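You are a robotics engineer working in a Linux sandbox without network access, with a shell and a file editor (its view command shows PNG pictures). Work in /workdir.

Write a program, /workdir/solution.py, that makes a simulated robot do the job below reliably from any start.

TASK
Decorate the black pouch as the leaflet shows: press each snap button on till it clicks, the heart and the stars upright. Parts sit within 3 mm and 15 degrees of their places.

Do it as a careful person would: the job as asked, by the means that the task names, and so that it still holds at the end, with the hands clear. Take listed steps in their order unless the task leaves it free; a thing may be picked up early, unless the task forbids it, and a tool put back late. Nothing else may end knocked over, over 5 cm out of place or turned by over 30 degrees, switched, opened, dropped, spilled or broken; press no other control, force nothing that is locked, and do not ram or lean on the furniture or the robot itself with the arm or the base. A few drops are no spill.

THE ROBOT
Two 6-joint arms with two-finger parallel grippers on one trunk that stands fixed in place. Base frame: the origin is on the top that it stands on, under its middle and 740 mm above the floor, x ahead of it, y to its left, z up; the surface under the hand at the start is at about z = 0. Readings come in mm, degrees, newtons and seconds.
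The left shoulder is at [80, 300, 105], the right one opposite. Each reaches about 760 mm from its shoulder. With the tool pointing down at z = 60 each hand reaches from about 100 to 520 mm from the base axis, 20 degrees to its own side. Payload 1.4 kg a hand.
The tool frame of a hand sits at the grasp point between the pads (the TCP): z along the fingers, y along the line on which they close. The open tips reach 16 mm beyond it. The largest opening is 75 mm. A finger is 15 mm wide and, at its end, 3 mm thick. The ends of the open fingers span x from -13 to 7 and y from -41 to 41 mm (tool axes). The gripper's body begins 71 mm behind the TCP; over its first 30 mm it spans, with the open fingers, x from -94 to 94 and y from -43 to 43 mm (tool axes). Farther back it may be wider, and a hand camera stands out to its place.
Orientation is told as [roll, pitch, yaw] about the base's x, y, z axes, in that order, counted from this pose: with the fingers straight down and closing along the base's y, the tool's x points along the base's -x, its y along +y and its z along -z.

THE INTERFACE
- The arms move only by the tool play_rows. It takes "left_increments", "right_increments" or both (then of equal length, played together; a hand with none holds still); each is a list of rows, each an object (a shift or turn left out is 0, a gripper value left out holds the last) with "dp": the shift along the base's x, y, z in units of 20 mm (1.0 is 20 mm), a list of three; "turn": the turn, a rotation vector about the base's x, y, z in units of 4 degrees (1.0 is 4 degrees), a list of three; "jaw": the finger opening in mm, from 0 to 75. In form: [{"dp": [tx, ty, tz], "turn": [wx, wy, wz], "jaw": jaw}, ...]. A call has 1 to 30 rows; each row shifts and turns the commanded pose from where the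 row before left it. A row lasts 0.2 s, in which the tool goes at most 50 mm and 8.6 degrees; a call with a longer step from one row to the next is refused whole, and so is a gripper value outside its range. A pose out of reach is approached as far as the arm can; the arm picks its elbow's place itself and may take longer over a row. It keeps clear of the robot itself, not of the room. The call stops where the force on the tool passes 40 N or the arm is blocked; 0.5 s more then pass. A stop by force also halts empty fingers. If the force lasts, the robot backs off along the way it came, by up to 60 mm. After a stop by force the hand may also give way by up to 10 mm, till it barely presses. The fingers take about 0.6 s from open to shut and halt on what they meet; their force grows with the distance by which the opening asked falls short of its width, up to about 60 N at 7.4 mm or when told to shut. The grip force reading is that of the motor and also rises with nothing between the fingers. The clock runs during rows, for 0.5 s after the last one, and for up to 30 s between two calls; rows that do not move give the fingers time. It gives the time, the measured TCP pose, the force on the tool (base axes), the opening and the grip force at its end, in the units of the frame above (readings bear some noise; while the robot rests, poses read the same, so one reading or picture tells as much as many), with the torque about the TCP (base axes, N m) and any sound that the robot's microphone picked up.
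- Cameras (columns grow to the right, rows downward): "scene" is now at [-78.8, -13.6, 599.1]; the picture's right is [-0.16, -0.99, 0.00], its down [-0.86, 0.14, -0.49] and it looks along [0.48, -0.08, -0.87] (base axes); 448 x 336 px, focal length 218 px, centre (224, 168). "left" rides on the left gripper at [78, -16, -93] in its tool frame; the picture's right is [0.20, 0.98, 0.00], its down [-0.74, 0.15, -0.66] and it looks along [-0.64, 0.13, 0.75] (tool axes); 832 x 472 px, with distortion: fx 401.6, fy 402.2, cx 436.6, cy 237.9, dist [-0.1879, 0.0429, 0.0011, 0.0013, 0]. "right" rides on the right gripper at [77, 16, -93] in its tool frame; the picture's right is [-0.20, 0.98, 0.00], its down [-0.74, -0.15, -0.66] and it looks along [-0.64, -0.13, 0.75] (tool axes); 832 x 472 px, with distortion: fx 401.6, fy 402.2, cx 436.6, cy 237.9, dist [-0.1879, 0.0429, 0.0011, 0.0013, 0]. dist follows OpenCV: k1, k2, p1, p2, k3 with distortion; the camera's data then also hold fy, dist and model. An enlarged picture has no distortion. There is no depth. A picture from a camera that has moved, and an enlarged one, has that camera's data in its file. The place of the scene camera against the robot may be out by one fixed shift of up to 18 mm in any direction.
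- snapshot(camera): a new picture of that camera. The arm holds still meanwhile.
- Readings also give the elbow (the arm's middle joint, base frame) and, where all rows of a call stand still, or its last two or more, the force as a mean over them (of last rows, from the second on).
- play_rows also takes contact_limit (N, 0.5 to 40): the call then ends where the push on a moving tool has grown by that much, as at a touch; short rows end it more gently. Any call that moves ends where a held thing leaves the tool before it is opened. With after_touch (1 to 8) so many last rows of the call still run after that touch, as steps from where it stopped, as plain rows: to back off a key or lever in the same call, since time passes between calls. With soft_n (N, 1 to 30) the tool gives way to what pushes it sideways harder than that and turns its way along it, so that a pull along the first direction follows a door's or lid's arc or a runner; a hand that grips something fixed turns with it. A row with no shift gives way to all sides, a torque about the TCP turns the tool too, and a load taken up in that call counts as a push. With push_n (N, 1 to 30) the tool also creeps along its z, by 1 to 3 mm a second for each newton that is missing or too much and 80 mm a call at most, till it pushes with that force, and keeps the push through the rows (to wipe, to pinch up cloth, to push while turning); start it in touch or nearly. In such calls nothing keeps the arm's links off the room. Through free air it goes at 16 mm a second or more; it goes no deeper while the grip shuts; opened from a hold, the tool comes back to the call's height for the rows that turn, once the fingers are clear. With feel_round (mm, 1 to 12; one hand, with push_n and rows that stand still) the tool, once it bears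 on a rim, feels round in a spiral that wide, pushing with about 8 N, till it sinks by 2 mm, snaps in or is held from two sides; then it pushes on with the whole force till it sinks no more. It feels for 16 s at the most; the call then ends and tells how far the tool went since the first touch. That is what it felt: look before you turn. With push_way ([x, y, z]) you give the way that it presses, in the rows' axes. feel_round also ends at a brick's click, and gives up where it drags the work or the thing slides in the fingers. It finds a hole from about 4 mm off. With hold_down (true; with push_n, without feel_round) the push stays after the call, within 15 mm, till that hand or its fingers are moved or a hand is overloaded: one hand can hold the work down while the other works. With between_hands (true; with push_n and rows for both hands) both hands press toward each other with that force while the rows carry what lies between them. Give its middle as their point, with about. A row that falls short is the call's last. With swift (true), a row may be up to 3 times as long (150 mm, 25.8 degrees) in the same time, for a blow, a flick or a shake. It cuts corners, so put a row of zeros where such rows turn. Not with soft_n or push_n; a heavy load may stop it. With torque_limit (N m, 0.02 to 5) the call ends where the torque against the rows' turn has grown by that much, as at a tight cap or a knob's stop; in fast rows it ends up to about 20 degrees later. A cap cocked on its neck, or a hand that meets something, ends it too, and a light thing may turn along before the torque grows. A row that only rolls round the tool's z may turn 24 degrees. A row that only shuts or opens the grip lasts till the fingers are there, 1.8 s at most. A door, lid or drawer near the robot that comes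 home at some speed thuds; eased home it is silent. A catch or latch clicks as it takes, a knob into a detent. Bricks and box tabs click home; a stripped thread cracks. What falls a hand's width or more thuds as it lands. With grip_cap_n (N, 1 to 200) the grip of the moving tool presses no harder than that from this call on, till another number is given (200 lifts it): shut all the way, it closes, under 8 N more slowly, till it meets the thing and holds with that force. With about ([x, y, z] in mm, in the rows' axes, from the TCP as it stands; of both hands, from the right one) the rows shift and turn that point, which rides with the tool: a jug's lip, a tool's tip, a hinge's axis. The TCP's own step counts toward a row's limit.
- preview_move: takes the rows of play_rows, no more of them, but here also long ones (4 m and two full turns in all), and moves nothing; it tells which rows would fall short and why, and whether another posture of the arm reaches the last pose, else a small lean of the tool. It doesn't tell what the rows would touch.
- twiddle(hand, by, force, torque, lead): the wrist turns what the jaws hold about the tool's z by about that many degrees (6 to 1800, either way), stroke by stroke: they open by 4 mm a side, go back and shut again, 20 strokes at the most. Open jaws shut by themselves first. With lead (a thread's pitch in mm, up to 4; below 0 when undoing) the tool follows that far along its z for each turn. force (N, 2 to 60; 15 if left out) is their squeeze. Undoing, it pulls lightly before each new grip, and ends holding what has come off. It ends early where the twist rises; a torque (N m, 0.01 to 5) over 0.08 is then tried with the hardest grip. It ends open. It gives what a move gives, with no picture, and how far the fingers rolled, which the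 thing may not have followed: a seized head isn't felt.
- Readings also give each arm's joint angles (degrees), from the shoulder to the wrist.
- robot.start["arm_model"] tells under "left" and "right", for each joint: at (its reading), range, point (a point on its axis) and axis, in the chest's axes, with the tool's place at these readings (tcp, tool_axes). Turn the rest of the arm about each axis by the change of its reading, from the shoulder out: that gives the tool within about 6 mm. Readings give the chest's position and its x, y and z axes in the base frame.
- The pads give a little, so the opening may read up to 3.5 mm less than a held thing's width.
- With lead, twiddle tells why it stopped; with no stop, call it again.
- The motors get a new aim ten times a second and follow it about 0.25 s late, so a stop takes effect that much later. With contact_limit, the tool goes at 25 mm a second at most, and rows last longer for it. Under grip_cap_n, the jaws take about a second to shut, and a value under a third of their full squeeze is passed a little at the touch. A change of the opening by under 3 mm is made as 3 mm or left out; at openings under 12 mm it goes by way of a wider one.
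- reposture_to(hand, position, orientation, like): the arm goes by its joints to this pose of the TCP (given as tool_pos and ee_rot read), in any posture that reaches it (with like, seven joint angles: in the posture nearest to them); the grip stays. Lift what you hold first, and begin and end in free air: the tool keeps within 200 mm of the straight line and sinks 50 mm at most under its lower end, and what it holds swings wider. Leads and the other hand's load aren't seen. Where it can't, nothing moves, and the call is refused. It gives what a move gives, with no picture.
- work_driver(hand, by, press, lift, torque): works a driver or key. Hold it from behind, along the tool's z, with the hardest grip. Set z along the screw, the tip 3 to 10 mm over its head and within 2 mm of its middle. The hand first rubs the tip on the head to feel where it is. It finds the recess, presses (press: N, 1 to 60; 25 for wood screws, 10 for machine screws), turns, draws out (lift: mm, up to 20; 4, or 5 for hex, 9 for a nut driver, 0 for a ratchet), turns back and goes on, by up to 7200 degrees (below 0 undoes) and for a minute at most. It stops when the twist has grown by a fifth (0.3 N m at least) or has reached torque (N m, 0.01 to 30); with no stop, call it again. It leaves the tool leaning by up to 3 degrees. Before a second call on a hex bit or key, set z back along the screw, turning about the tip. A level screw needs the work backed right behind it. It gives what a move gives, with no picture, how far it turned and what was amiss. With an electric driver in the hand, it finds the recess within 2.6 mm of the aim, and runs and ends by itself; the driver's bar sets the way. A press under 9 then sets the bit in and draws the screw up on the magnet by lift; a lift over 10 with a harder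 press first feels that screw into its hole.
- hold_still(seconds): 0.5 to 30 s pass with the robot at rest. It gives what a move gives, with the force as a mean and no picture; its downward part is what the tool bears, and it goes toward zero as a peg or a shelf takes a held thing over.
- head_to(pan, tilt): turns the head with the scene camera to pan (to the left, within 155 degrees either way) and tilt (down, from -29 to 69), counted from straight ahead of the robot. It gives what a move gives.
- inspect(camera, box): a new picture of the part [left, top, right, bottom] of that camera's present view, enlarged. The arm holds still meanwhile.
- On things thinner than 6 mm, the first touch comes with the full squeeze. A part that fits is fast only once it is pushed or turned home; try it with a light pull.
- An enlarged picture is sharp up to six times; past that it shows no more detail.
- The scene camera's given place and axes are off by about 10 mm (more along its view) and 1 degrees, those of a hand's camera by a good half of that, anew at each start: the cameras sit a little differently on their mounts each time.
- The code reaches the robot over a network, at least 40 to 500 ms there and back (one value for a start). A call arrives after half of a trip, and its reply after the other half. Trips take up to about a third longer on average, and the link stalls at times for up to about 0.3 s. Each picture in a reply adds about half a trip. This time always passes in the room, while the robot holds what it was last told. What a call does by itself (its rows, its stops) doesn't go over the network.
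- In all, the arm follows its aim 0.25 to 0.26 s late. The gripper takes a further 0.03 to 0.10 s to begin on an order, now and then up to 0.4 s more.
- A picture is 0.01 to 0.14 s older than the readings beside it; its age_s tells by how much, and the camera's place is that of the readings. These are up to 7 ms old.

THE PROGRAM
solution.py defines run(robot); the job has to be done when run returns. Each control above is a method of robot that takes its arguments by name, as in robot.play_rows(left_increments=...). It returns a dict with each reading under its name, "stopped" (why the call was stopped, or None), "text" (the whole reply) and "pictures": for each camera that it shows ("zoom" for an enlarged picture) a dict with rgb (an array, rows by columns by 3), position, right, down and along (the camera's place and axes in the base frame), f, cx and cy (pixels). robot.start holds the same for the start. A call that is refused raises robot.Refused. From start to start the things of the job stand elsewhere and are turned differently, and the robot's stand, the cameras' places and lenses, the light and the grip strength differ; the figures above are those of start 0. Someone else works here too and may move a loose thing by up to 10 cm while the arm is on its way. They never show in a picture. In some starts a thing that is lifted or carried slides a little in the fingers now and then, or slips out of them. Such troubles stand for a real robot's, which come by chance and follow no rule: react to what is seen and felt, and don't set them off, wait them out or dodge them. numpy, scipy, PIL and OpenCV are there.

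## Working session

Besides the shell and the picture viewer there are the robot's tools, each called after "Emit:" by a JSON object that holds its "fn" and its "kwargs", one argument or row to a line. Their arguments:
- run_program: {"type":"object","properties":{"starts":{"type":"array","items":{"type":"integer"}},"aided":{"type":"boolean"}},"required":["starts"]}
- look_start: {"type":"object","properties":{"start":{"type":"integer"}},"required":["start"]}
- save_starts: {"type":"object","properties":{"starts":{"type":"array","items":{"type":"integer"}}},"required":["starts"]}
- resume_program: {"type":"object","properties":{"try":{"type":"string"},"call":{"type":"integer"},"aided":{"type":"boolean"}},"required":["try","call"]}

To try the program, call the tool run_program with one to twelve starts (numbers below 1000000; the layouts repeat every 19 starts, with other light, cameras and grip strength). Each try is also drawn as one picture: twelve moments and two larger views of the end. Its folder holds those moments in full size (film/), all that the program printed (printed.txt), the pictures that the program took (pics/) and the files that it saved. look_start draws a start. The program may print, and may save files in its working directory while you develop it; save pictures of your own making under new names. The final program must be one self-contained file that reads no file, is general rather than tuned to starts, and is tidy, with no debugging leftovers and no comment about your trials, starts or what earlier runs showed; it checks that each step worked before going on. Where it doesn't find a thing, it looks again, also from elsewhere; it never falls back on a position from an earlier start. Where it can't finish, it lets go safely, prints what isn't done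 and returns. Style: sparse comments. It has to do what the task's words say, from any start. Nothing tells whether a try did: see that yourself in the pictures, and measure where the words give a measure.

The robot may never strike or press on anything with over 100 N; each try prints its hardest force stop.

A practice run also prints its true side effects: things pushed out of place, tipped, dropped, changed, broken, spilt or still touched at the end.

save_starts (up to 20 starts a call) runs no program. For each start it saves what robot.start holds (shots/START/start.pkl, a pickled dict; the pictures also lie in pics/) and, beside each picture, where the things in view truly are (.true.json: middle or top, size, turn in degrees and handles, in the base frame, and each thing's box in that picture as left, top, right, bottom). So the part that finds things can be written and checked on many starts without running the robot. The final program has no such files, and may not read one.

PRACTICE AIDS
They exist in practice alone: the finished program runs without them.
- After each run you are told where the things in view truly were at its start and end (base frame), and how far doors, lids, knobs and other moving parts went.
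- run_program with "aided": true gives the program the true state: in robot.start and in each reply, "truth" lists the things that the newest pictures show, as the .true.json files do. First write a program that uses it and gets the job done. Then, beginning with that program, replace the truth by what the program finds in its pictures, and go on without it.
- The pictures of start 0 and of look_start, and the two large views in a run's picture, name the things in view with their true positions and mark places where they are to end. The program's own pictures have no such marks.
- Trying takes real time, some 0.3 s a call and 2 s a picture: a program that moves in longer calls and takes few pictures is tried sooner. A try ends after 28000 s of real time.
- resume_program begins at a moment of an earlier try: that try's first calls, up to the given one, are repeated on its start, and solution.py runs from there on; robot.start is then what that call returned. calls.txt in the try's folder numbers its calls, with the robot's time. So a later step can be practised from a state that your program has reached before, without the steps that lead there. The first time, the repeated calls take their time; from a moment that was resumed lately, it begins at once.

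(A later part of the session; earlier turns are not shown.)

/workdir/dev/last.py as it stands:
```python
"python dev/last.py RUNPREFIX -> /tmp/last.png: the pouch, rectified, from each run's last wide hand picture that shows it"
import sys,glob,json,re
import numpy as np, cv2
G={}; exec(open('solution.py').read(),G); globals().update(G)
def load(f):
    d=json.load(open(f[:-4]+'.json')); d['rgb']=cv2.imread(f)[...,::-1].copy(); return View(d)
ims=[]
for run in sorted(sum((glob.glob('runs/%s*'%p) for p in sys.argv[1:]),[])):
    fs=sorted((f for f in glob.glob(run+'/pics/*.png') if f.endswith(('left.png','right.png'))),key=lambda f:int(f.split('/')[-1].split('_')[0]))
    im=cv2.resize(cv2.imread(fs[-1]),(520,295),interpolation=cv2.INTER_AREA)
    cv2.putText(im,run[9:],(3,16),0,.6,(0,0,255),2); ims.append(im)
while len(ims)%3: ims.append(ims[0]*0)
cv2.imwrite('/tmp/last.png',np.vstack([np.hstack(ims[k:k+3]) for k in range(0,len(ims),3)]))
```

View /tmp/last.png

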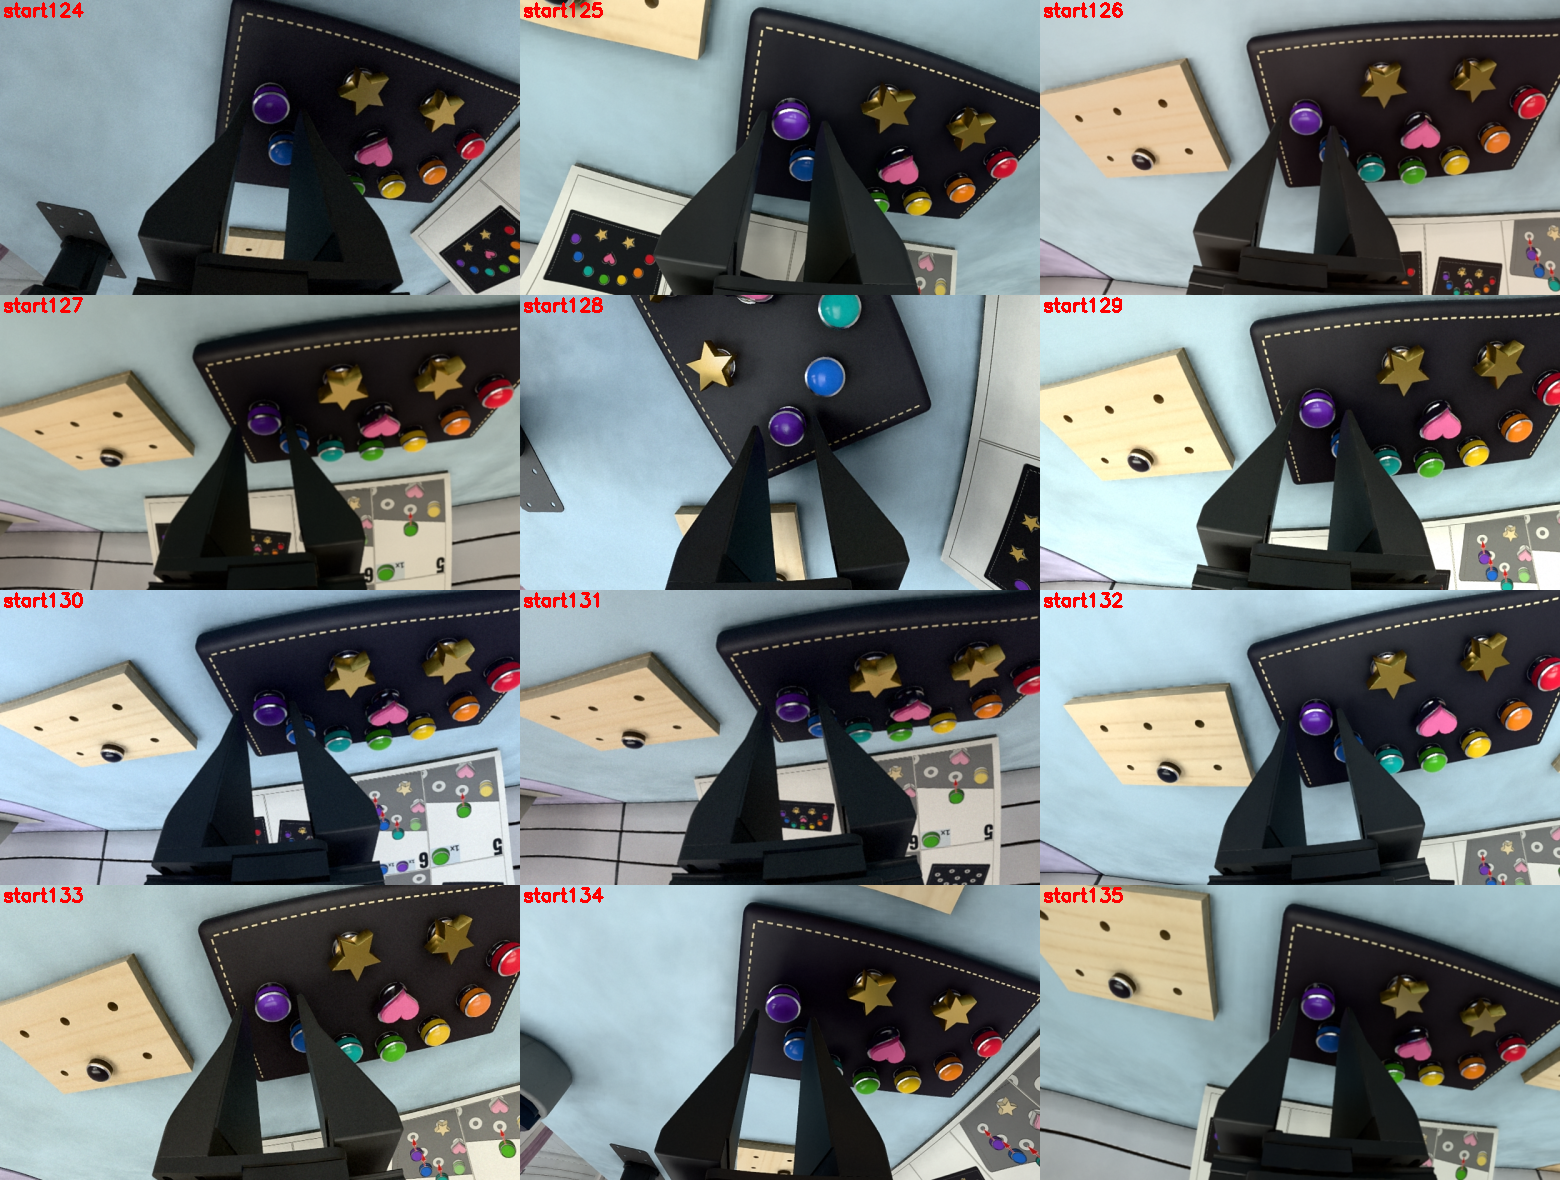

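View /workdir/runs/052_start127/film.png

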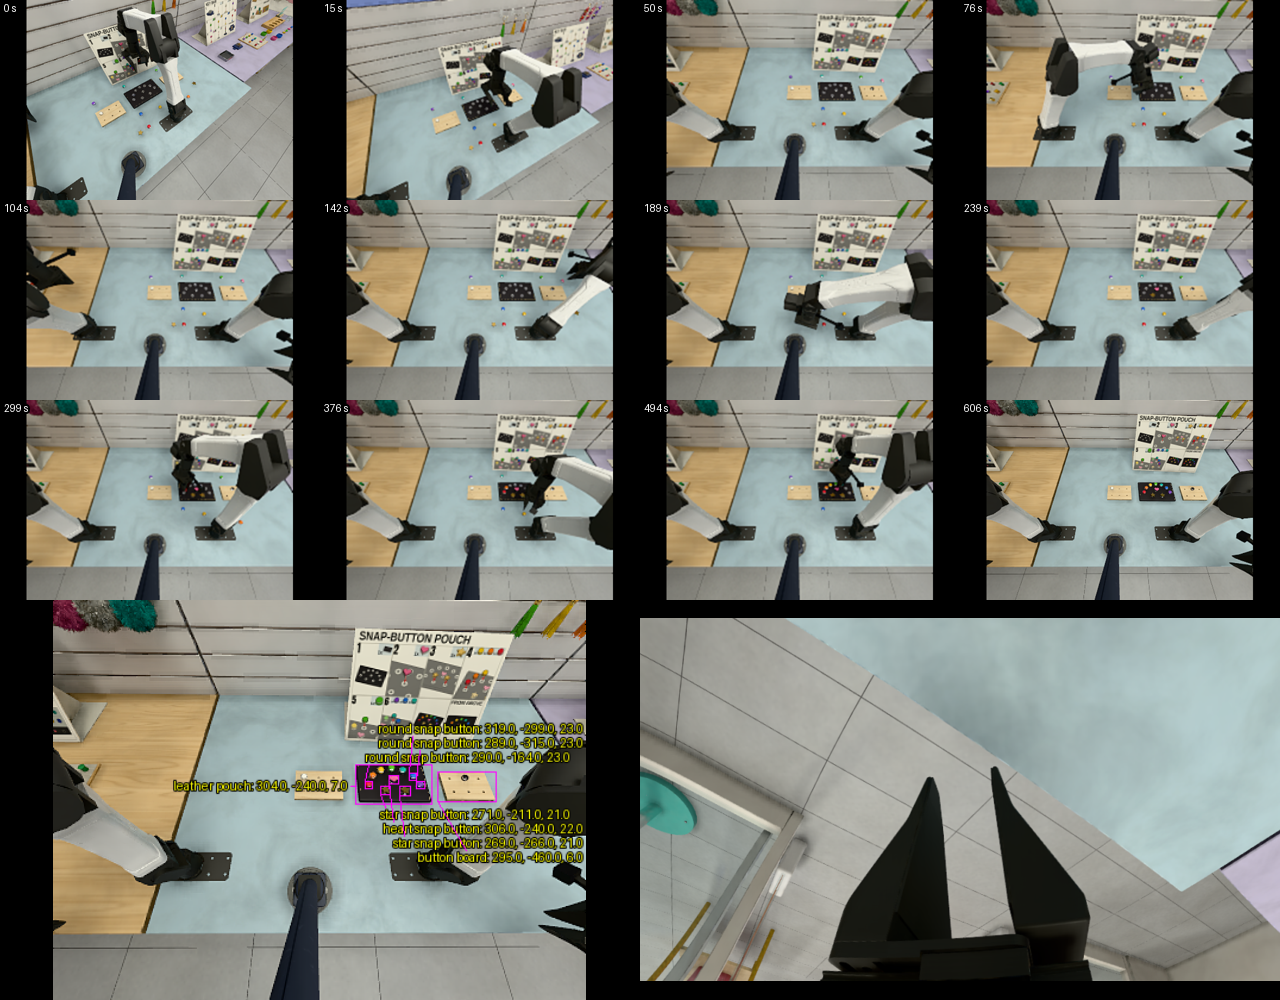

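Emit:
{"fn": "run_program", "kwargs": {
  "starts": [136,137,138,139,140,141,142,143,144,145,146,147]
}}

```text
start 136: the program ran to its end; ended at 765 s after 388 calls; force stops 0; side effects: none; picture: runs/053_start136/film.png
truly, at the start (base frame, mm): leather pouch middle [275.0, 86.0, 7.0], turned 92.0 degrees; round snap button middle [165.0, 152.0, 8.0], turned -20.0 degrees; round snap button middle [426.0, 319.0, 8.0], turned 16.0 degrees; round snap button middle [395.0, -123.0, 8.0], turned 180.0 degrees; round snap button middle [110.0, -171.0, 8.0], turned 87.0 degrees; heart snap button middle [409.0, -229.0, 7.0], turned -153.0 degrees; star snap button middle [193.0, -241.0, 6.0], turned -90.0 degrees; spare snap button middle [318.0, 324.0, 17.0], turned -90.0 degrees; button board middle [295.0, 280.0, 6.0], turned -90.0 degrees; button board middle [295.0, -160.0, 6.0], turned -90.0 degrees; suede tassel middle [649.0, -270.0, 305.0], turned -96.0 degrees; suede tassel middle [649.0, -360.0, 305.0], turned -91.0 degrees; leaflet middle [569.0, 15.0, 133.0], turned -97.0 degrees; suede tassel middle [649.0, -450.0, 305.0], turned -86.0 degrees; scrap tray middle [215.0, -665.0, 11.0], turned -90.0 degrees
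truly, at the end (base frame, mm): leather pouch middle [275.0, 86.0, 7.0], turned 92.0 degrees; round snap button middle [238.0, 118.0, 23.0], turned 1.0 degrees; star snap button middle [308.0, 115.0, 21.0], turned 93.0 degrees; round snap button middle [293.0, 11.0, 23.0], turned -179.0 degrees; round snap button middle [288.0, 162.0, 23.0], turned 177.0 degrees; round snap button middle [241.0, 52.0, 23.0], turned -53.0 degrees; round snap button middle [262.0, 26.0, 23.0], turned 91.0 degrees; round snap button middle [258.0, 145.0, 23.0], turned 72.0 degrees; heart snap button middle [273.0, 86.0, 22.0], turned 85.0 degrees; star snap button middle [311.0, 58.0, 21.0], turned 163.0 degrees; round snap button middle [232.0, 85.0, 23.0], turned -106.0 degrees; button board middle [295.0, 280.0, 6.0], turned -90.0 degrees; spare snap button middle [318.0, 324.0, 17.0], turned -90.0 degrees
All ten buttons snapped in.

start 137: the program ran to its end; ended at 638 s after 417 calls; force stops 0; side effects: none; picture: runs/053_start137/film.png
truly, at the start (base frame, mm): leather pouch middle [305.0, 160.0, 7.0], turned -90.0 degrees; star snap button middle [423.0, 239.0, 6.0], turned 178.0 degrees; round snap button middle [141.0, 452.0, 8.0], turned -7.0 degrees; round snap button middle [392.0, 400.0, 8.0], turned 75.0 degrees; round snap button middle [414.0, 295.0, 8.0], turned 15.0 degrees; round snap button middle [196.0, 23.0, 8.0], turned -85.0 degrees; round snap button middle [141.0, 178.0, 8.0], turned 83.0 degrees; heart snap button middle [417.0, 0.0, 7.0], turned -157.0 degrees; star snap button middle [105.0, 103.0, 6.0], turned 44.0 degrees; round snap button middle [207.0, -97.0, 8.0], turned 82.0 degrees; button board middle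 [295.0, 380.0, 6.0], turned -90.0 degrees; spare snap button middle [318.0, 424.0, 17.0], turned -90.0 degrees; leaflet middle [566.0, 135.0, 133.0], turned -94.0 degrees; spare snap button middle [318.0, -60.0, 17.0], turned -90.0 degrees; button board middle [295.0, -60.0, 6.0], turned -90.0 degrees; suede tassel middle [649.0, -260.0, 305.0], turned -91.0 degrees
truly, at the end (base frame, mm): leather pouch middle [308.0, 159.0, 7.0], turned -90.0 degrees; star snap button middle [272.0, 132.0, 21.0], turned 54.0 degrees; round snap button middle [293.0, 234.0, 23.0], turned -98.0 degrees; round snap button middle [293.0, 84.0, 23.0], turned 39.0 degrees; round snap button middle [343.0, 192.0, 23.0], turned -74.0 degrees; round snap button middle [323.0, 219.0, 23.0], turned -31.0 degrees; round snap button middle [323.0, 99.0, 23.0], turned 138.0 degrees; heart snap button middle [310.0, 159.0, 22.0], turned -89.0 degrees; star snap button middle [271.0, 188.0, 21.0], turned 56.0 degrees; round snap button middle [351.0, 159.0, 23.0], turned 84.0 degrees; button board middle [295.0, 380.0, 6.0], turned -90.0 degrees; spare snap button middle [318.0, 424.0, 17.0], turned -90.0 degrees
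Setback: the left hand has met something.
All ten buttons snapped in.

start 138: the program ran to its end; ended at 690 s after 399 calls; force stops 0; side effects: none; picture: runs/053_start138/film.png
truly, at the start (base frame, mm): leather pouch middle [305.0, -40.0, 7.0], turned -90.0 degrees; round snap button middle [180.0, 17.0, 8.0], turned 18.0 degrees; round snap button middle [411.0, -58.0, 8.0], turned 132.0 degrees; round snap button middle [81.0, 111.0, 8.0], turned 132.0 degrees; round snap button middle [416.0, -150.0, 8.0], turned 22.0 degrees; round snap button middle [209.0, -152.0, 8.0], turned 116.0 degrees; heart snap button middle [423.0, -228.0, 7.0], turned 61.0 degrees; star snap button middle [83.0, -134.0, 6.0], turned 127.0 degrees; round snap button middle [161.0, -33.0, 8.0], turned -36.0 degrees; spare snap button middle [318.0, -260.0, 17.0], turned -90.0 degrees; button board middle [295.0, -260.0, 6.0], turned -90.0 degrees; button board middle [295.0, 180.0, 6.0], turned -90.0 degrees; suede tassel middle [649.0, -370.0, 305.0], turned -96.0 degrees; leaflet middle [567.0, -14.0, 133.0], turned -90.0 degrees; suede tassel middle [649.0, -460.0, 305.0], turned -91.0 degrees; suede tassel middle [649.0, -550.0, 305.0], turned -86.0 degrees
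truly, at the end (base frame, mm): leather pouch middle [305.0, -40.0, 7.0], turned -90.0 degrees; round snap button middle [340.0, -73.0, 23.0], turned -18.0 degrees; star snap button middle [271.0, -12.0, 21.0], turned -89.0 degrees; round snap button middle [290.0, 36.0, 23.0], turned 60.0 degrees; round snap button middle [290.0, -115.0, 23.0], turned -44.0 degrees; round snap button middle [341.0, -7.0, 23.0], turned 151.0 degrees; round snap button middle [320.0, 20.0, 23.0], turned -67.0 degrees; round snap button middle [320.0, -100.0, 23.0], turned 117.0 degrees; heart snap button middle [307.0, -40.0, 22.0], turned -91.0 degrees; star snap button middle [270.0, -69.0, 21.0], turned -162.0 degrees; round snap button middle [348.0, -40.0, 23.0], turned -90.0 degrees; button board middle [295.0, -260.0, 6.0], turned -90.0 degrees; spare snap button middle [318.0, -260.0, 17.0], turned -90.0 degrees
All ten buttons snapped in.

start 139: the program ran to its end; ended at 742 s after 481 calls; force stops 0; side effects: none; picture: runs/053_start139/film.png
truly, at the start (base frame, mm): leather pouch middle [346.0, 88.0, 7.0], turned -95.0 degrees; round snap button middle [149.0, 209.0, 8.0], turned -162.0 degrees; star snap button middle [387.0, 399.0, 6.0], turned 74.0 degrees; round snap button middle [401.0, 307.0, 8.0], turned 105.0 degrees; round snap button middle [170.0, -71.0, 8.0], turned -4.0 degrees; round snap button middle [122.0, -18.0, 8.0], turned 62.0 degrees; heart snap button middle [463.0, -141.0, 7.0], turned 111.0 degrees; star snap button middle [201.0, 183.0, 6.0], turned 153.0 degrees; round snap button middle [216.0, -116.0, 8.0], turned -45.0 degrees; spare snap button middle [318.0, 374.0, 17.0], turned -90.0 degrees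; button board middle [295.0, 330.0, 6.0], turned -90.0 degrees; leaflet middle [557.0, 131.0, 133.0], turned -95.0 degrees; spare snap button middle [318.0, -110.0, 17.0], turned -90.0 degrees; button board middle [295.0, -110.0, 6.0], turned -90.0 degrees; suede tassel middle [649.0, -310.0, 305.0], turned -91.0 degrees; suede tassel middle [649.0, -220.0, 305.0], turned -96.0 degrees
truly, at the end (base frame, mm): leather pouch middle [355.0, 87.0, 7.0], turned -94.0 degrees; round snap button middle [389.0, 51.0, 23.0], turned 137.0 degrees; star snap button middle [323.0, 119.0, 21.0], turned -20.0 degrees; round snap button middle [346.0, 163.0, 23.0], turned 108.0 degrees; round snap button middle [335.0, 13.0, 23.0], turned -153.0 degrees; round snap button middle [393.0, 117.0, 23.0], turned 42.0 degrees; round snap button middle [375.0, 145.0, 23.0], turned 47.0 degrees; round snap button middle [366.0, 26.0, 23.0], turned 145.0 degrees; heart snap button middle [357.0, 87.0, 22.0], turned -95.0 degrees; star snap button middle [317.0, 61.0, 21.0], turned 122.0 degrees; round snap button middle [398.0, 84.0, 23.0], turned -31.0 degrees; button board middle [295.0, 330.0, 6.0], turned -90.0 degrees
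All ten buttons snapped in.

start 140: the program ran to its end; ended at 733 s after 459 calls; force stops 0; side effects: none; picture: runs/053_start140/film.png
truly, at the start (base frame, mm): leather pouch middle [305.0, 160.0, 7.0], turned -90.0 degrees; round snap button middle [376.0, 304.0, 8.0], turned 40.0 degrees; round snap button middle [184.0, 479.0, 8.0], turned -67.0 degrees; round snap button middle [407.0, 109.0, 8.0], turned 107.0 degrees; round snap button middle [444.0, 242.0, 8.0], turned -115.0 degrees; round snap button middle [407.0, -103.0, 8.0], turned 111.0 degrees; heart snap button middle [473.0, -142.0, 7.0], turned 113.0 degrees; star snap button middle [182.0, 109.0, 6.0], turned -131.0 degrees; round snap button middle [375.0, -190.0, 8.0], turned 114.0 degrees; button board middle [287.0, 381.0, 6.0], turned -86.0 degrees; spare snap button middle [306.0, 426.0, 17.0], turned -86.0 degrees; leaflet middle [587.0, 115.0, 133.0], turned -90.0 degrees; spare snap button middle [318.0, -60.0, 17.0], turned -90.0 degrees; button board middle [295.0, -60.0, 6.0], turned -90.0 degrees; suede tassel middle [649.0, -260.0, 305.0], turned -91.0 degrees; suede tassel middle [649.0, -350.0, 305.0], turned -86.0 degrees
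truly, at the end (base frame, mm): leather pouch middle [303.0, 160.0, 7.0], turned -90.0 degrees; round snap button middle [339.0, 127.0, 23.0], turned 23.0 degrees; star snap button middle [269.0, 132.0, 21.0], turned -90.0 degrees; round snap button middle [288.0, 235.0, 23.0], turned -121.0 degrees; round snap button middle [288.0, 84.0, 23.0], turned -65.0 degrees; round snap button middle [339.0, 193.0, 23.0], turned 178.0 degrees; round snap button middle [318.0, 219.0, 23.0], turned -43.0 degrees; round snap button middle [318.0, 100.0, 23.0], turned -177.0 degrees; heart snap button middle [305.0, 160.0, 22.0], turned -89.0 degrees; star snap button middle [269.0, 186.0, 21.0], turned -161.0 degrees; round snap button middle [346.0, 160.0, 23.0], turned -85.0 degrees; button board middle [287.0, 381.0, 6.0], turned -86.0 degrees; spare snap button middle [306.0, 426.0, 17.0], turned -86.0 degrees
All ten buttons snapped in.

start 141: the program ran to its end; ended at 754 s after 376 calls; force stops 0; side effects: none; picture: runs/053_start141/film.png
truly, at the start (base frame, mm): leather pouch middle [305.0, 60.0, 7.0], turned -90.0 degrees; round snap button middle [324.0, 442.0, 8.0], turned 111.0 degrees; star snap button middle [402.0, -81.0, 6.0], turned -61.0 degrees; round snap button middle [400.0, 219.0, 8.0], turned -68.0 degrees; round snap button middle [62.0, 163.0, 8.0], turned -108.0 degrees; round snap button middle [183.0, -15.0, 8.0], turned -113.0 degrees; round snap button middle [388.0, -224.0, 8.0], turned -64.0 degrees; round snap button middle [150.0, 132.0, 8.0], turned 85.0 degrees; heart snap button middle [135.0, -10.0, 7.0], turned -166.0 degrees; star snap button middle [402.0, 57.0, 6.0], turned -72.0 degrees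; round snap button middle [228.0, -129.0, 8.0], turned -170.0 degrees; spare snap button middle [318.0, 324.0, 17.0], turned -90.0 degrees; button board middle [295.0, 280.0, 6.0], turned -90.0 degrees; leaflet middle [547.0, 192.0, 133.0], turned -89.0 degrees; spare snap button middle [318.0, -160.0, 17.0], turned -90.0 degrees; button board middle [295.0, -160.0, 6.0], turned -90.0 degrees
truly, at the end (base frame, mm): leather pouch middle [306.0, 60.0, 7.0], turned -90.0 degrees; round snap button middle [341.0, 27.0, 23.0], turned 59.0 degrees; star snap button middle [271.0, 90.0, 21.0], turned -17.0 degrees; round snap button middle [291.0, 136.0, 23.0], turned 22.0 degrees; round snap button middle [291.0, -15.0, 23.0], turned 178.0 degrees; round snap button middle [321.0, 120.0, 23.0], turned -26.0 degrees; round snap button middle [321.0, 0.0, 23.0], turned 158.0 degrees; heart snap button middle [308.0, 60.0, 22.0], turned -90.0 degrees; star snap button middle [272.0, 32.0, 21.0], turned -91.0 degrees; round snap button middle [349.0, 60.0, 23.0], turned -25.0 degrees; scrap tray middle [215.0, -665.0, 11.0], turned -90.0 degrees; button board middle [295.0, 280.0, 6.0], turned -90.0 degrees; spare snap button middle [318.0, 324.0, 17.0], turned -90.0 degrees
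Setback: the left arm fell short of a pose.
All ten buttons snapped in.

start 142: the program ran to its end; ended at 507 s after 354 calls; force stops 0; side effects: none; picture: runs/053_start142/film.png
truly, at the start (base frame, mm): leather pouch middle [305.0, 60.0, 7.0], turned -90.0 degrees; star snap button middle [396.0, 228.0, 6.0], turned -25.0 degrees; round snap button middle [139.0, 136.0, 8.0], turned 41.0 degrees; round snap button middle [69.0, 148.0, 8.0], turned 43.0 degrees; round snap button middle [398.0, 183.0, 8.0], turned -7.0 degrees; round snap button middle [422.0, -60.0, 8.0], turned -22.0 degrees; round snap button middle [352.0, -261.0, 8.0], turned 120.0 degrees; heart snap button middle [183.0, -126.0, 7.0], turned 14.0 degrees; star snap button middle [397.0, -126.0, 6.0], turned 57.0 degrees; spare snap button middle [318.0, 324.0, 17.0], turned -90.0 degrees; button board middle [295.0, 280.0, 6.0], turned -90.0 degrees; button board middle [295.0, -160.0, 6.0], turned -90.0 degrees; leaflet middle [572.0, 129.0, 133.0], turned -88.0 degrees; suede tassel middle [649.0, -270.0, 305.0], turned -96.0 degrees; suede tassel middle [649.0, -360.0, 305.0], turned -91.0 degrees; suede tassel middle [649.0, -450.0, 305.0], turned -86.0 degrees
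truly, at the end (base frame, mm): leather pouch middle [268.0, 43.0, 7.0], turned -90.0 degrees; round snap button middle [304.0, 9.0, 23.0], turned -115.0 degrees; star snap button middle [233.0, 16.0, 21.0], turned -17.0 degrees; round snap button middle [253.0, -33.0, 23.0], turned -29.0 degrees; round snap button middle [283.0, -17.0, 23.0], turned -171.0 degrees; heart snap button middle [270.0, 43.0, 22.0], turned -90.0 degrees; scrap tray middle [215.0, -665.0, 11.0], turned -90.0 degrees; button board middle [295.0, 280.0, 6.0], turned -90.0 degrees
All ten buttons snapped in.

start 143: the program ran to its end; ended at 843 s after 471 calls; force stops 0; side effects: none; picture: runs/053_start143/film.png
truly, at the start (base frame, mm): leather pouch middle [328.0, -41.0, 7.0], turned 180.0 degrees; star snap button middle [166.0, -20.0, 6.0], turned -131.0 degrees; round snap button middle [334.0, 292.0, 8.0], turned -145.0 degrees; round snap button middle [403.0, 112.0, 8.0], turned -152.0 degrees; round snap button middle [424.0, 223.0, 8.0], turned -19.0 degrees; round snap button middle [154.0, 54.0, 8.0], turned -154.0 degrees; round snap button middle [398.0, -325.0, 8.0], turned -41.0 degrees; heart snap button middle [369.0, -144.0, 7.0], turned -123.0 degrees; round snap button middle [149.0, -191.0, 8.0], turned 165.0 degrees; spare snap button middle [318.0, -260.0, 17.0], turned -90.0 degrees; spare snap button middle [318.0, 224.0, 17.0], turned -90.0 degrees; button board middle [295.0, -260.0, 6.0], turned -90.0 degrees; button board middle [295.0, 180.0, 6.0], turned -90.0 degrees; leaflet middle [563.0, 31.0, 133.0], turned -92.0 degrees; suede tassel middle [649.0, -550.0, 305.0], turned -86.0 degrees
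truly, at the end (base frame, mm): leather pouch middle [327.0, -41.0, 7.0], turned 179.0 degrees; round snap button middle [294.0, -76.0, 23.0], turned 20.0 degrees; star snap button middle [299.0, -7.0, 21.0], turned 178.0 degrees; round snap button middle [403.0, -27.0, 23.0], turned 126.0 degrees; round snap button middle [252.0, -25.0, 23.0], turned 140.0 degrees; round snap button middle [360.0, -77.0, 23.0], turned -74.0 degrees; round snap button middle [387.0, -57.0, 23.0], turned -155.0 degrees; round snap button middle [267.0, -55.0, 23.0], turned 67.0 degrees; heart snap button middle [327.0, -43.0, 22.0], turned 180.0 degrees; star snap button middle [355.0, -5.0, 21.0], turned 36.0 degrees; round snap button middle [327.0, -84.0, 23.0], turned 162.0 degrees; button board middle [295.0, -260.0, 6.0], turned -90.0 degrees; spare snap button middle [318.0, 224.0, 17.0], turned -90.0 degrees; button board middle [295.0, 180.0, 6.0], turned -90.0 degrees; spare snap button middle [318.0, -260.0, 17.0], turned -90.0 degrees
Setback: the right arm fell short of a pose.
Setback: the right arm fell short of a pose.
All ten buttons snapped in.

start 144: the program ran to its end; ended at 469 s after 351 calls; force stops 0; side effects: none; picture: runs/053_start144/film.png
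truly, at the start (base frame, mm): leather pouch middle [365.0, 142.0, 7.0], turned -85.0 degrees; round snap button middle [456.0, 358.0, 8.0], turned -160.0 degrees; star snap button middle [371.0, 483.0, 6.0], turned 34.0 degrees; round snap button middle [265.0, 520.0, 8.0], turned 111.0 degrees; round snap button middle [235.0, 256.0, 8.0], turned 106.0 degrees; round snap button middle [215.0, 116.0, 8.0], turned -129.0 degrees; round snap button middle [177.0, -21.0, 8.0], turned 105.0 degrees; heart snap button middle [138.0, 98.0, 7.0], turned -162.0 degrees; star snap button middle [392.0, -11.0, 6.0], turned 105.0 degrees; round snap button middle [62.0, -79.0, 8.0], turned 87.0 degrees; spare snap button middle [318.0, 424.0, 17.0], turned -90.0 degrees; spare snap button middle [318.0, -60.0, 17.0], turned -90.0 degrees; button board middle [295.0, -60.0, 6.0], turned -90.0 degrees; button board middle [295.0, 380.0, 6.0], turned -90.0 degrees; suede tassel middle [649.0, -260.0, 305.0], turned -91.0 degrees; suede tassel middle [649.0, -350.0, 305.0], turned -86.0 degrees
truly, at the end (base frame, mm): leather pouch middle [366.0, 140.0, 7.0], turned -85.0 degrees; round snap button middle [404.0, 110.0, 23.0], turned 25.0 degrees; star snap button middle [334.0, 110.0, 21.0], turned -12.0 degrees; round snap button middle [344.0, 213.0, 23.0], turned -22.0 degrees; round snap button middle [358.0, 63.0, 23.0], turned 45.0 degrees; round snap button middle [399.0, 176.0, 23.0], turned 41.0 degrees; round snap button middle [376.0, 201.0, 23.0], turned -88.0 degrees; round snap button middle [386.0, 82.0, 23.0], turned -177.0 degrees; heart snap button middle [368.0, 140.0, 22.0], turned -84.0 degrees; star snap button middle [328.0, 164.0, 21.0], turned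 131.0 degrees; round snap button middle [409.0, 144.0, 23.0], turned 38.0 degrees; button board middle [295.0, 380.0, 6.0], turned -90.0 degrees; spare snap button middle [318.0, 424.0, 17.0], turned -90.0 degrees
All ten buttons snapped in.

start 145: the program ran to its end; ended at 720 s after 429 calls; force stops 0; side effects: none; picture: runs/053_start145/film.png
truly, at the start (base frame, mm): leather pouch middle [255.0, 60.0, 7.0], turned -90.0 degrees; star snap button middle [343.0, 380.0, 6.0], turned 136.0 degrees; round snap button middle [345.0, 446.0, 8.0], turned 143.0 degrees; round snap button middle [461.0, -195.0, 8.0], turned -84.0 degrees; round snap button middle [96.0, 90.0, 8.0], turned 151.0 degrees; heart snap button middle [228.0, -270.0, 7.0], turned -175.0 degrees; star snap button middle [45.0, -78.0, 6.0], turned -18.0 degrees; round snap button middle [100.0, -14.0, 8.0], turned -10.0 degrees; leaflet middle [505.0, 180.0, 133.0], turned -98.0 degrees; button board middle [245.0, 280.0, 6.0], turned -90.0 degrees; button board middle [245.0, -160.0, 6.0], turned -90.0 degrees; suede tassel middle [599.0, -270.0, 305.0], turned -96.0 degrees
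truly, at the end (base frame, mm): leather pouch middle [255.0, 59.0, 7.0], turned -90.0 degrees; star snap button middle [221.0, 88.0, 21.0], turned -18.0 degrees; round snap button middle [240.0, 135.0, 23.0], turned -170.0 degrees; round snap button middle [240.0, -16.0, 23.0], turned -16.0 degrees; round snap button middle [291.0, 92.0, 23.0], turned 69.0 degrees; round snap button middle [270.0, 119.0, 23.0], turned -102.0 degrees; round snap button middle [270.0, -1.0, 23.0], turned -120.0 degrees; heart snap button middle [257.0, 59.0, 22.0], turned -91.0 degrees; star snap button middle [219.0, 30.0, 21.0], turned 125.0 degrees; round snap button middle [298.0, 59.0, 23.0], turned -84.0 degrees; scrap tray middle [165.0, -665.0, 11.0], turned -90.0 degrees; button board middle [245.0, 280.0, 6.0], turned -90.0 degrees; button board middle [245.0, -160.0, 6.0], turned -90.0 degrees; spare snap button middle [268.0, -160.0, 17.0], turned -90.0 degrees
Setback: the right arm fell short of a pose.
All ten buttons snapped in.

start 146: the program ran to its end; ended at 567 s after 385 calls; force stops 0; side effects: none; picture: runs/053_start146/film.png
truly, at the start (base frame, mm): leather pouch middle [305.0, -240.0, 7.0], turned -90.0 degrees; round snap button middle [421.0, -166.0, 8.0], turned 160.0 degrees; star snap button middle [103.0, -93.0, 6.0], turned -54.0 degrees; round snap button middle [411.0, 35.0, 8.0], turned 119.0 degrees; heart snap button middle [386.0, -546.0, 7.0], turned 166.0 degrees; round snap button middle [415.0, -420.0, 8.0], turned 63.0 degrees; leaflet middle [562.0, -322.0, 133.0], turned -93.0 degrees; spare snap button middle [318.0, -460.0, 17.0], turned -90.0 degrees; button board middle [295.0, -460.0, 6.0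], turned -90.0 degrees; button board middle [295.0, -20.0, 6.0], turned -90.0 degrees; suede tassel middle [649.0, -570.0, 305.0], turned -96.0 degrees
truly, at the end (base frame, mm): leather pouch middle [307.0, -241.0, 7.0], turned -90.0 degrees; star snap button middle [273.0, -269.0, 21.0], turned -89.0 degrees; round snap button middle [293.0, -316.0, 23.0], turned -168.0 degrees; round snap button middle [322.0, -300.0, 23.0], turned 115.0 degrees; heart snap button middle [309.0, -240.0, 22.0], turned -88.0 degrees; button board middle [295.0, -460.0, 6.0], turned -90.0 degrees
All ten buttons snapped in.

start 147: the program ran to its end; ended at 590 s after 400 calls; force stops 0; side effects: none; picture: runs/053_start147/film.png
truly, at the start (base frame, mm): leather pouch middle [334.0, -248.0, 7.0], turned -69.0 degrees; round snap button middle [450.0, 2.0, 8.0], turned -28.0 degrees; star snap button middle [70.0, -116.0, 6.0], turned -144.0 degrees; round snap button middle [200.0, -189.0, 8.0], turned 71.0 degrees; round snap button middle [79.0, -28.0, 8.0], turned 4.0 degrees; round snap button middle [140.0, -110.0, 8.0], turned -19.0 degrees; star snap button middle [165.0, -251.0, 6.0], turned 114.0 degrees; round snap button middle [377.0, -414.0, 8.0], turned 99.0 degrees; leaflet middle [563.0, -250.0, 133.0], turned -93.0 degrees; spare snap button middle [318.0, -460.0, 17.0], turned -90.0 degrees; button board middle [295.0, -460.0, 6.0], turned -90.0 degrees; spare snap button middle [318.0, 24.0, 17.0], turned -90.0 degrees; button board middle [295.0, -20.0, 6.0], turned -90.0 degrees; suede tassel middle [649.0, -570.0, 305.0], turned -96.0 degrees
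truly, at the end (base frame, mm): leather pouch middle [333.0, -250.0, 7.0], turned -69.0 degrees; round snap button middle [378.0, -269.0, 23.0], turned -97.0 degrees; star snap button middle [311.0, -290.0, 21.0], turned -141.0 degrees; round snap button middle [346.0, -326.0, 23.0], turned -83.0 degrees; round snap button middle [355.0, -207.0, 23.0], turned -144.0 degrees; round snap button middle [369.0, -301.0, 23.0], turned 34.0 degrees; heart snap button middle [335.0, -250.0, 22.0], turned -70.0 degrees; star snap button middle [292.0, -238.0, 21.0], turned -142.0 degrees; round snap button middle [374.0, -235.0, 23.0], turned -167.0 degrees; button board middle [295.0, -460.0, 6.0], turned -90.0 degrees
All ten buttons snapped in.
```

```bash
cd /workdir && python dev/last.py 053 && cat dev/track.py && python dev/track.py 053_start142 305 60 14 2>&1 | tail -20
```

```text
"python dev/track.py RUN -> the pouch's place as read, at each wide hand picture that shows it"
import sys,glob,json,re
import numpy as np, cv2
G={}; exec(open('solution.py').read(),G); globals().update(G)
def load(f):
    d=json.load(open(f[:-4]+'.json')); d['rgb']=cv2.imread(f)[...,::-1].copy(); return View(d)
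run=sys.argv[1]; mid=np.array([float(sys.argv[2]),float(sys.argv[3])]); N=int(sys.argv[4])
fs=sorted((f for f in glob.glob(run+'/pics/*.png') if f.endswith(('left.png','right.png'))),key=lambda f:int(f.split('/')[-1].split('_')[0]))
for f in fs[:N]:
    v=load(f)
    try: q,pose,sh=search_pouch(v,v.pose,np.ones(3),mid,210,{})
    except Exception as e: continue
    if q>3.5:
        P=v.pose@inv(pose); print(f.split('/')[-1],round(q,1),apply(P,(0,5,0)).round(),round(heading(P[:3,0])))
```

View /tmp/last.png

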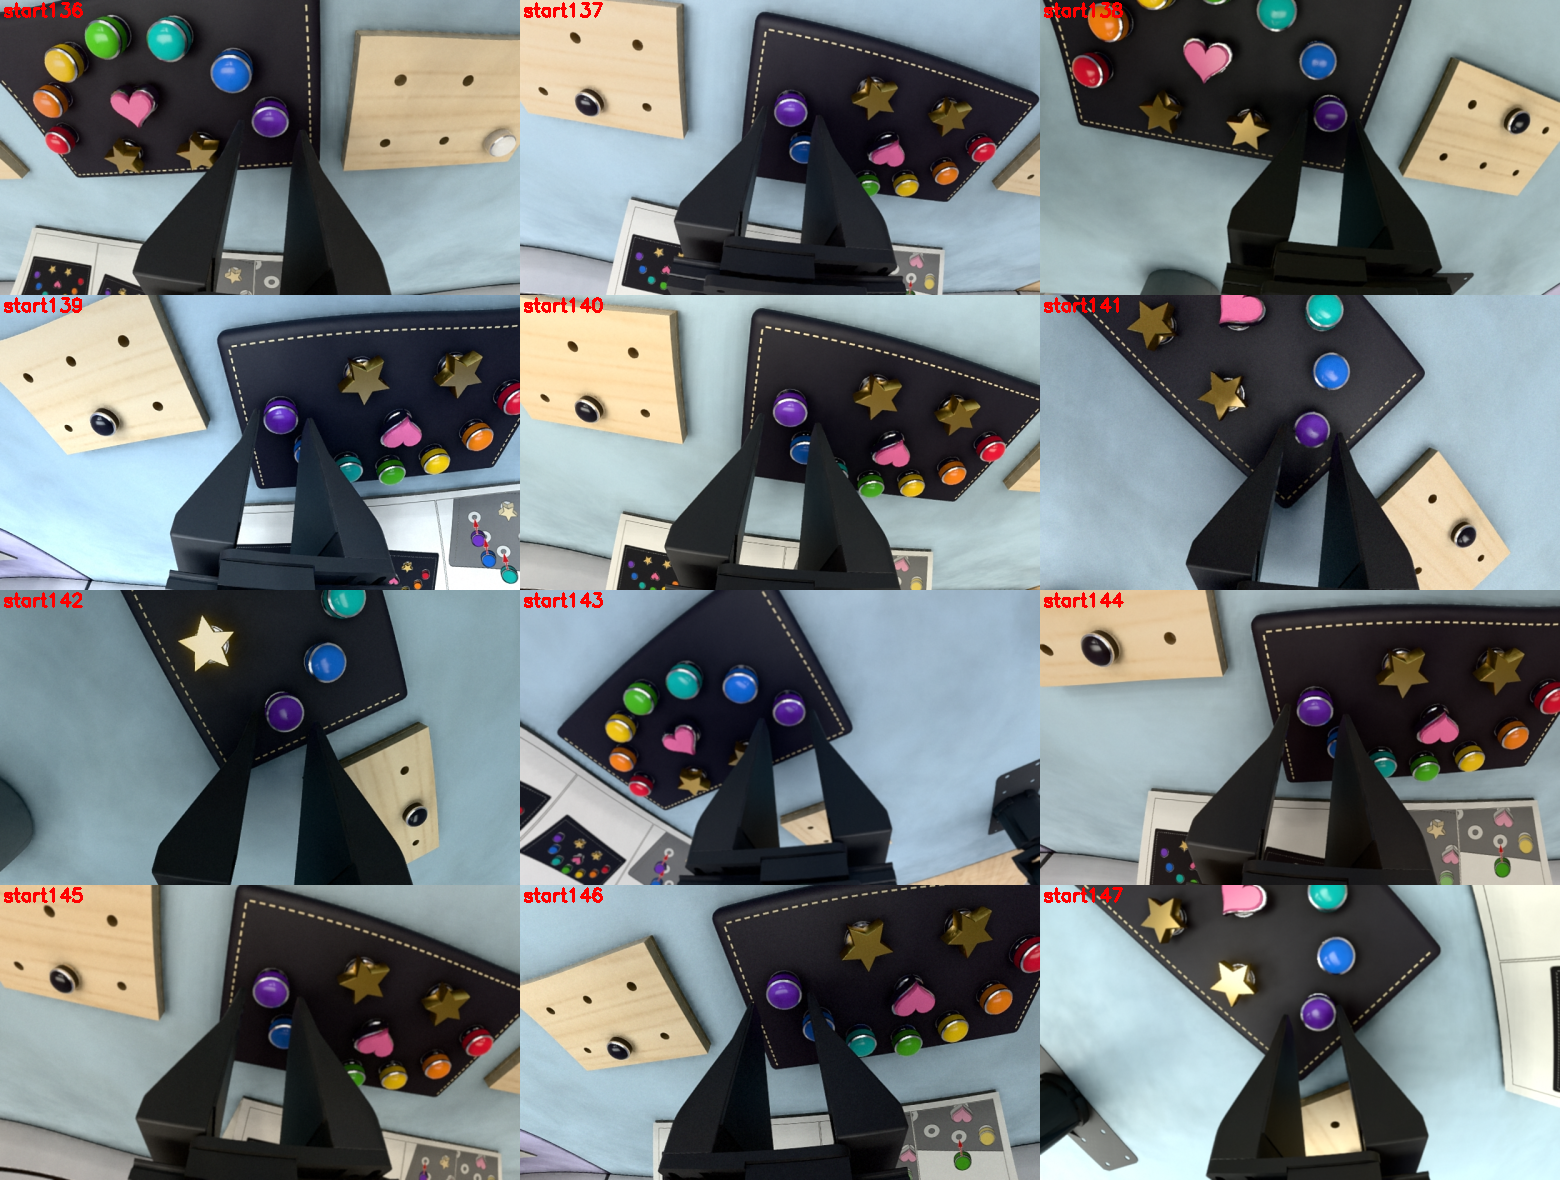

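View /workdir/runs/053_start142/film.png

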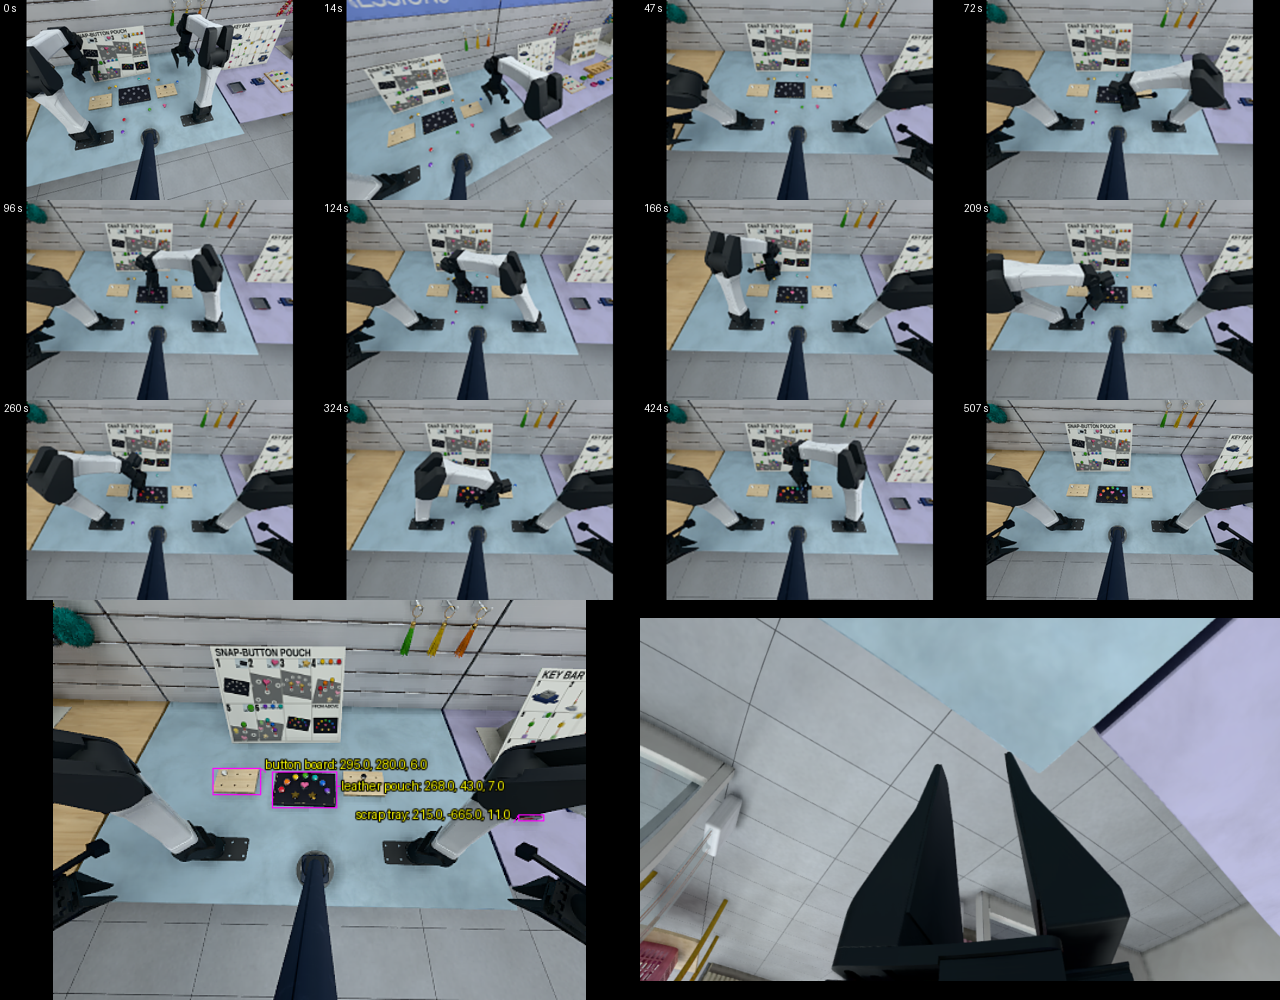

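```bash
cd /workdir && python dev/track.py runs/053_start142 305 60 14 2>&1 | tail -20; sed -n 1,60p runs/053_start142/calls.txt | cut -c1-150; echo; python dev/track.py runs/053_start139 346 88 40 2>&1 | tail -30
```

```text
024_left.png 10.0 [302.  69.  11.] -92
027_left.png 11.2 [301.  69.  12.] -92
029_left.png 10.3 [306.  67.  10.] -92
038_right.png 9.4 [300.  56.  -2.] -92
041_right.png 7.6 [263.  39.   1.] -92
043_right.png 11.4 [261.  38.   0.] -92
046_right.png 11.6 [267.  35.  -6.] -92
062_right.png 9.9 [265.  40.  -0.] -92
075_right.png 10.0 [264.  40.  -0.] -92
1 2.4 s play_rows
2 4.8 s play_rows
3 6.3 s head_to
4 6.4 s snapshot
5 8.2 s head_to
6 8.3 s snapshot
7 13.7 s play_rows
8 18.7 s play_rows
9 20.7 s head_to
10 20.8 s inspect
11 23.3 s head_to
12 23.4 s inspect
13 25.2 s head_to
14 25.2 s inspect
15 30.8 s play_rows
16 30.9 s inspect
17 31.1 s snapshot
18 34.6 s play_rows
19 34.7 s snapshot
20 37.0 s play_rows
21 37.1 s snapshot
22 40.1 s play_rows
23 40.2 s snapshot
24 47.1 s play_rows
25 48.9 s play_rows
26 54.4 s play_rows
27 54.5 s inspect
28 54.7 s snapshot
29 58.8 s play_rows
30 58.9 s snapshot
31 61.1 s play_rows
32 61.2 s snapshot
33 64.1 s play_rows
34 64.2 s snapshot
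35 66.8 s play_rows
36 66.9 s snapshot
37 67.3 s inspect
38 70.1 s play_rows
39 72.3 s play_rows
40 72.4 s inspect
41 74.5 s play_rows
42 74.6 s inspect
43 75.9 s play_rows
44 77.1 s play_rows
45 77.3 s inspect
46 79.2 s play_rows
47 83.4 s play_rows
48 85.2 s play_rows
49 85.3 s snapshot
50 85.7 s inspect
51 87.6 s play_rows
52 89.4 s play_rows
53 90.3 s play_rows
54 91.1 s play_rows
55 93.3 s play_rows
56 95.9 s play_rows
57 96.9 s play_rows
58 98.1 s play_rows
59 99.1 s play_rows
60 99.2 s snapshot

000_left.png 3.7 [354.  93.  -9.] -93
023_left.png 6.6 [356. 102.  -6.] -93
025_left.png 11.1 [351.  97.  -4.] -93
028_left.png 11.3 [350.  99.  -4.] -93
030_left.png 9.7 [351.  94.  -4.] -93
040_right.png 10.9 [351. 105.   4.] -96
042_right.png 10.5 [346. 105.   5.] -96
045_right.png 12.1 [354. 100.   1.] -96
081_left.png 7.3 [355. 102.  -5.] -93
104_left.png 10.7 [350.  97.  -6.] -93
115_left.png 10.0 [351.  96.  -5.] -93
120_left.png 10.3 [355. 101. -10.] -93
139_left.png 7.1 [352.  90.  -6.] -93
154_left.png 6.8 [353.  91.  -6.] -93
182_left.png 7.4 [349.  98.  -5.] -93
192_left.png 6.9 [350.  98.  -4.] -93
214_left.png 7.6 [355.  89.  -7.] -93
228_left.png 7.7 [361.  90.  -7.] -92
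252_left.png 7.8 [360.  95.  -6.] -92
264_left.png 6.8 [360.  95.  -6.] -92
290_left.png 4.0 [356.  94.  -7.] -92
297_left.png 4.1 [356.  95.  -7.] -92
308_left.png 3.7 [363. 104.  -5.] -92
344_right.png 4.3 [363. 101.  -2.] -95
369_left.png 4.2 [333.  58.  -4.] -168
```

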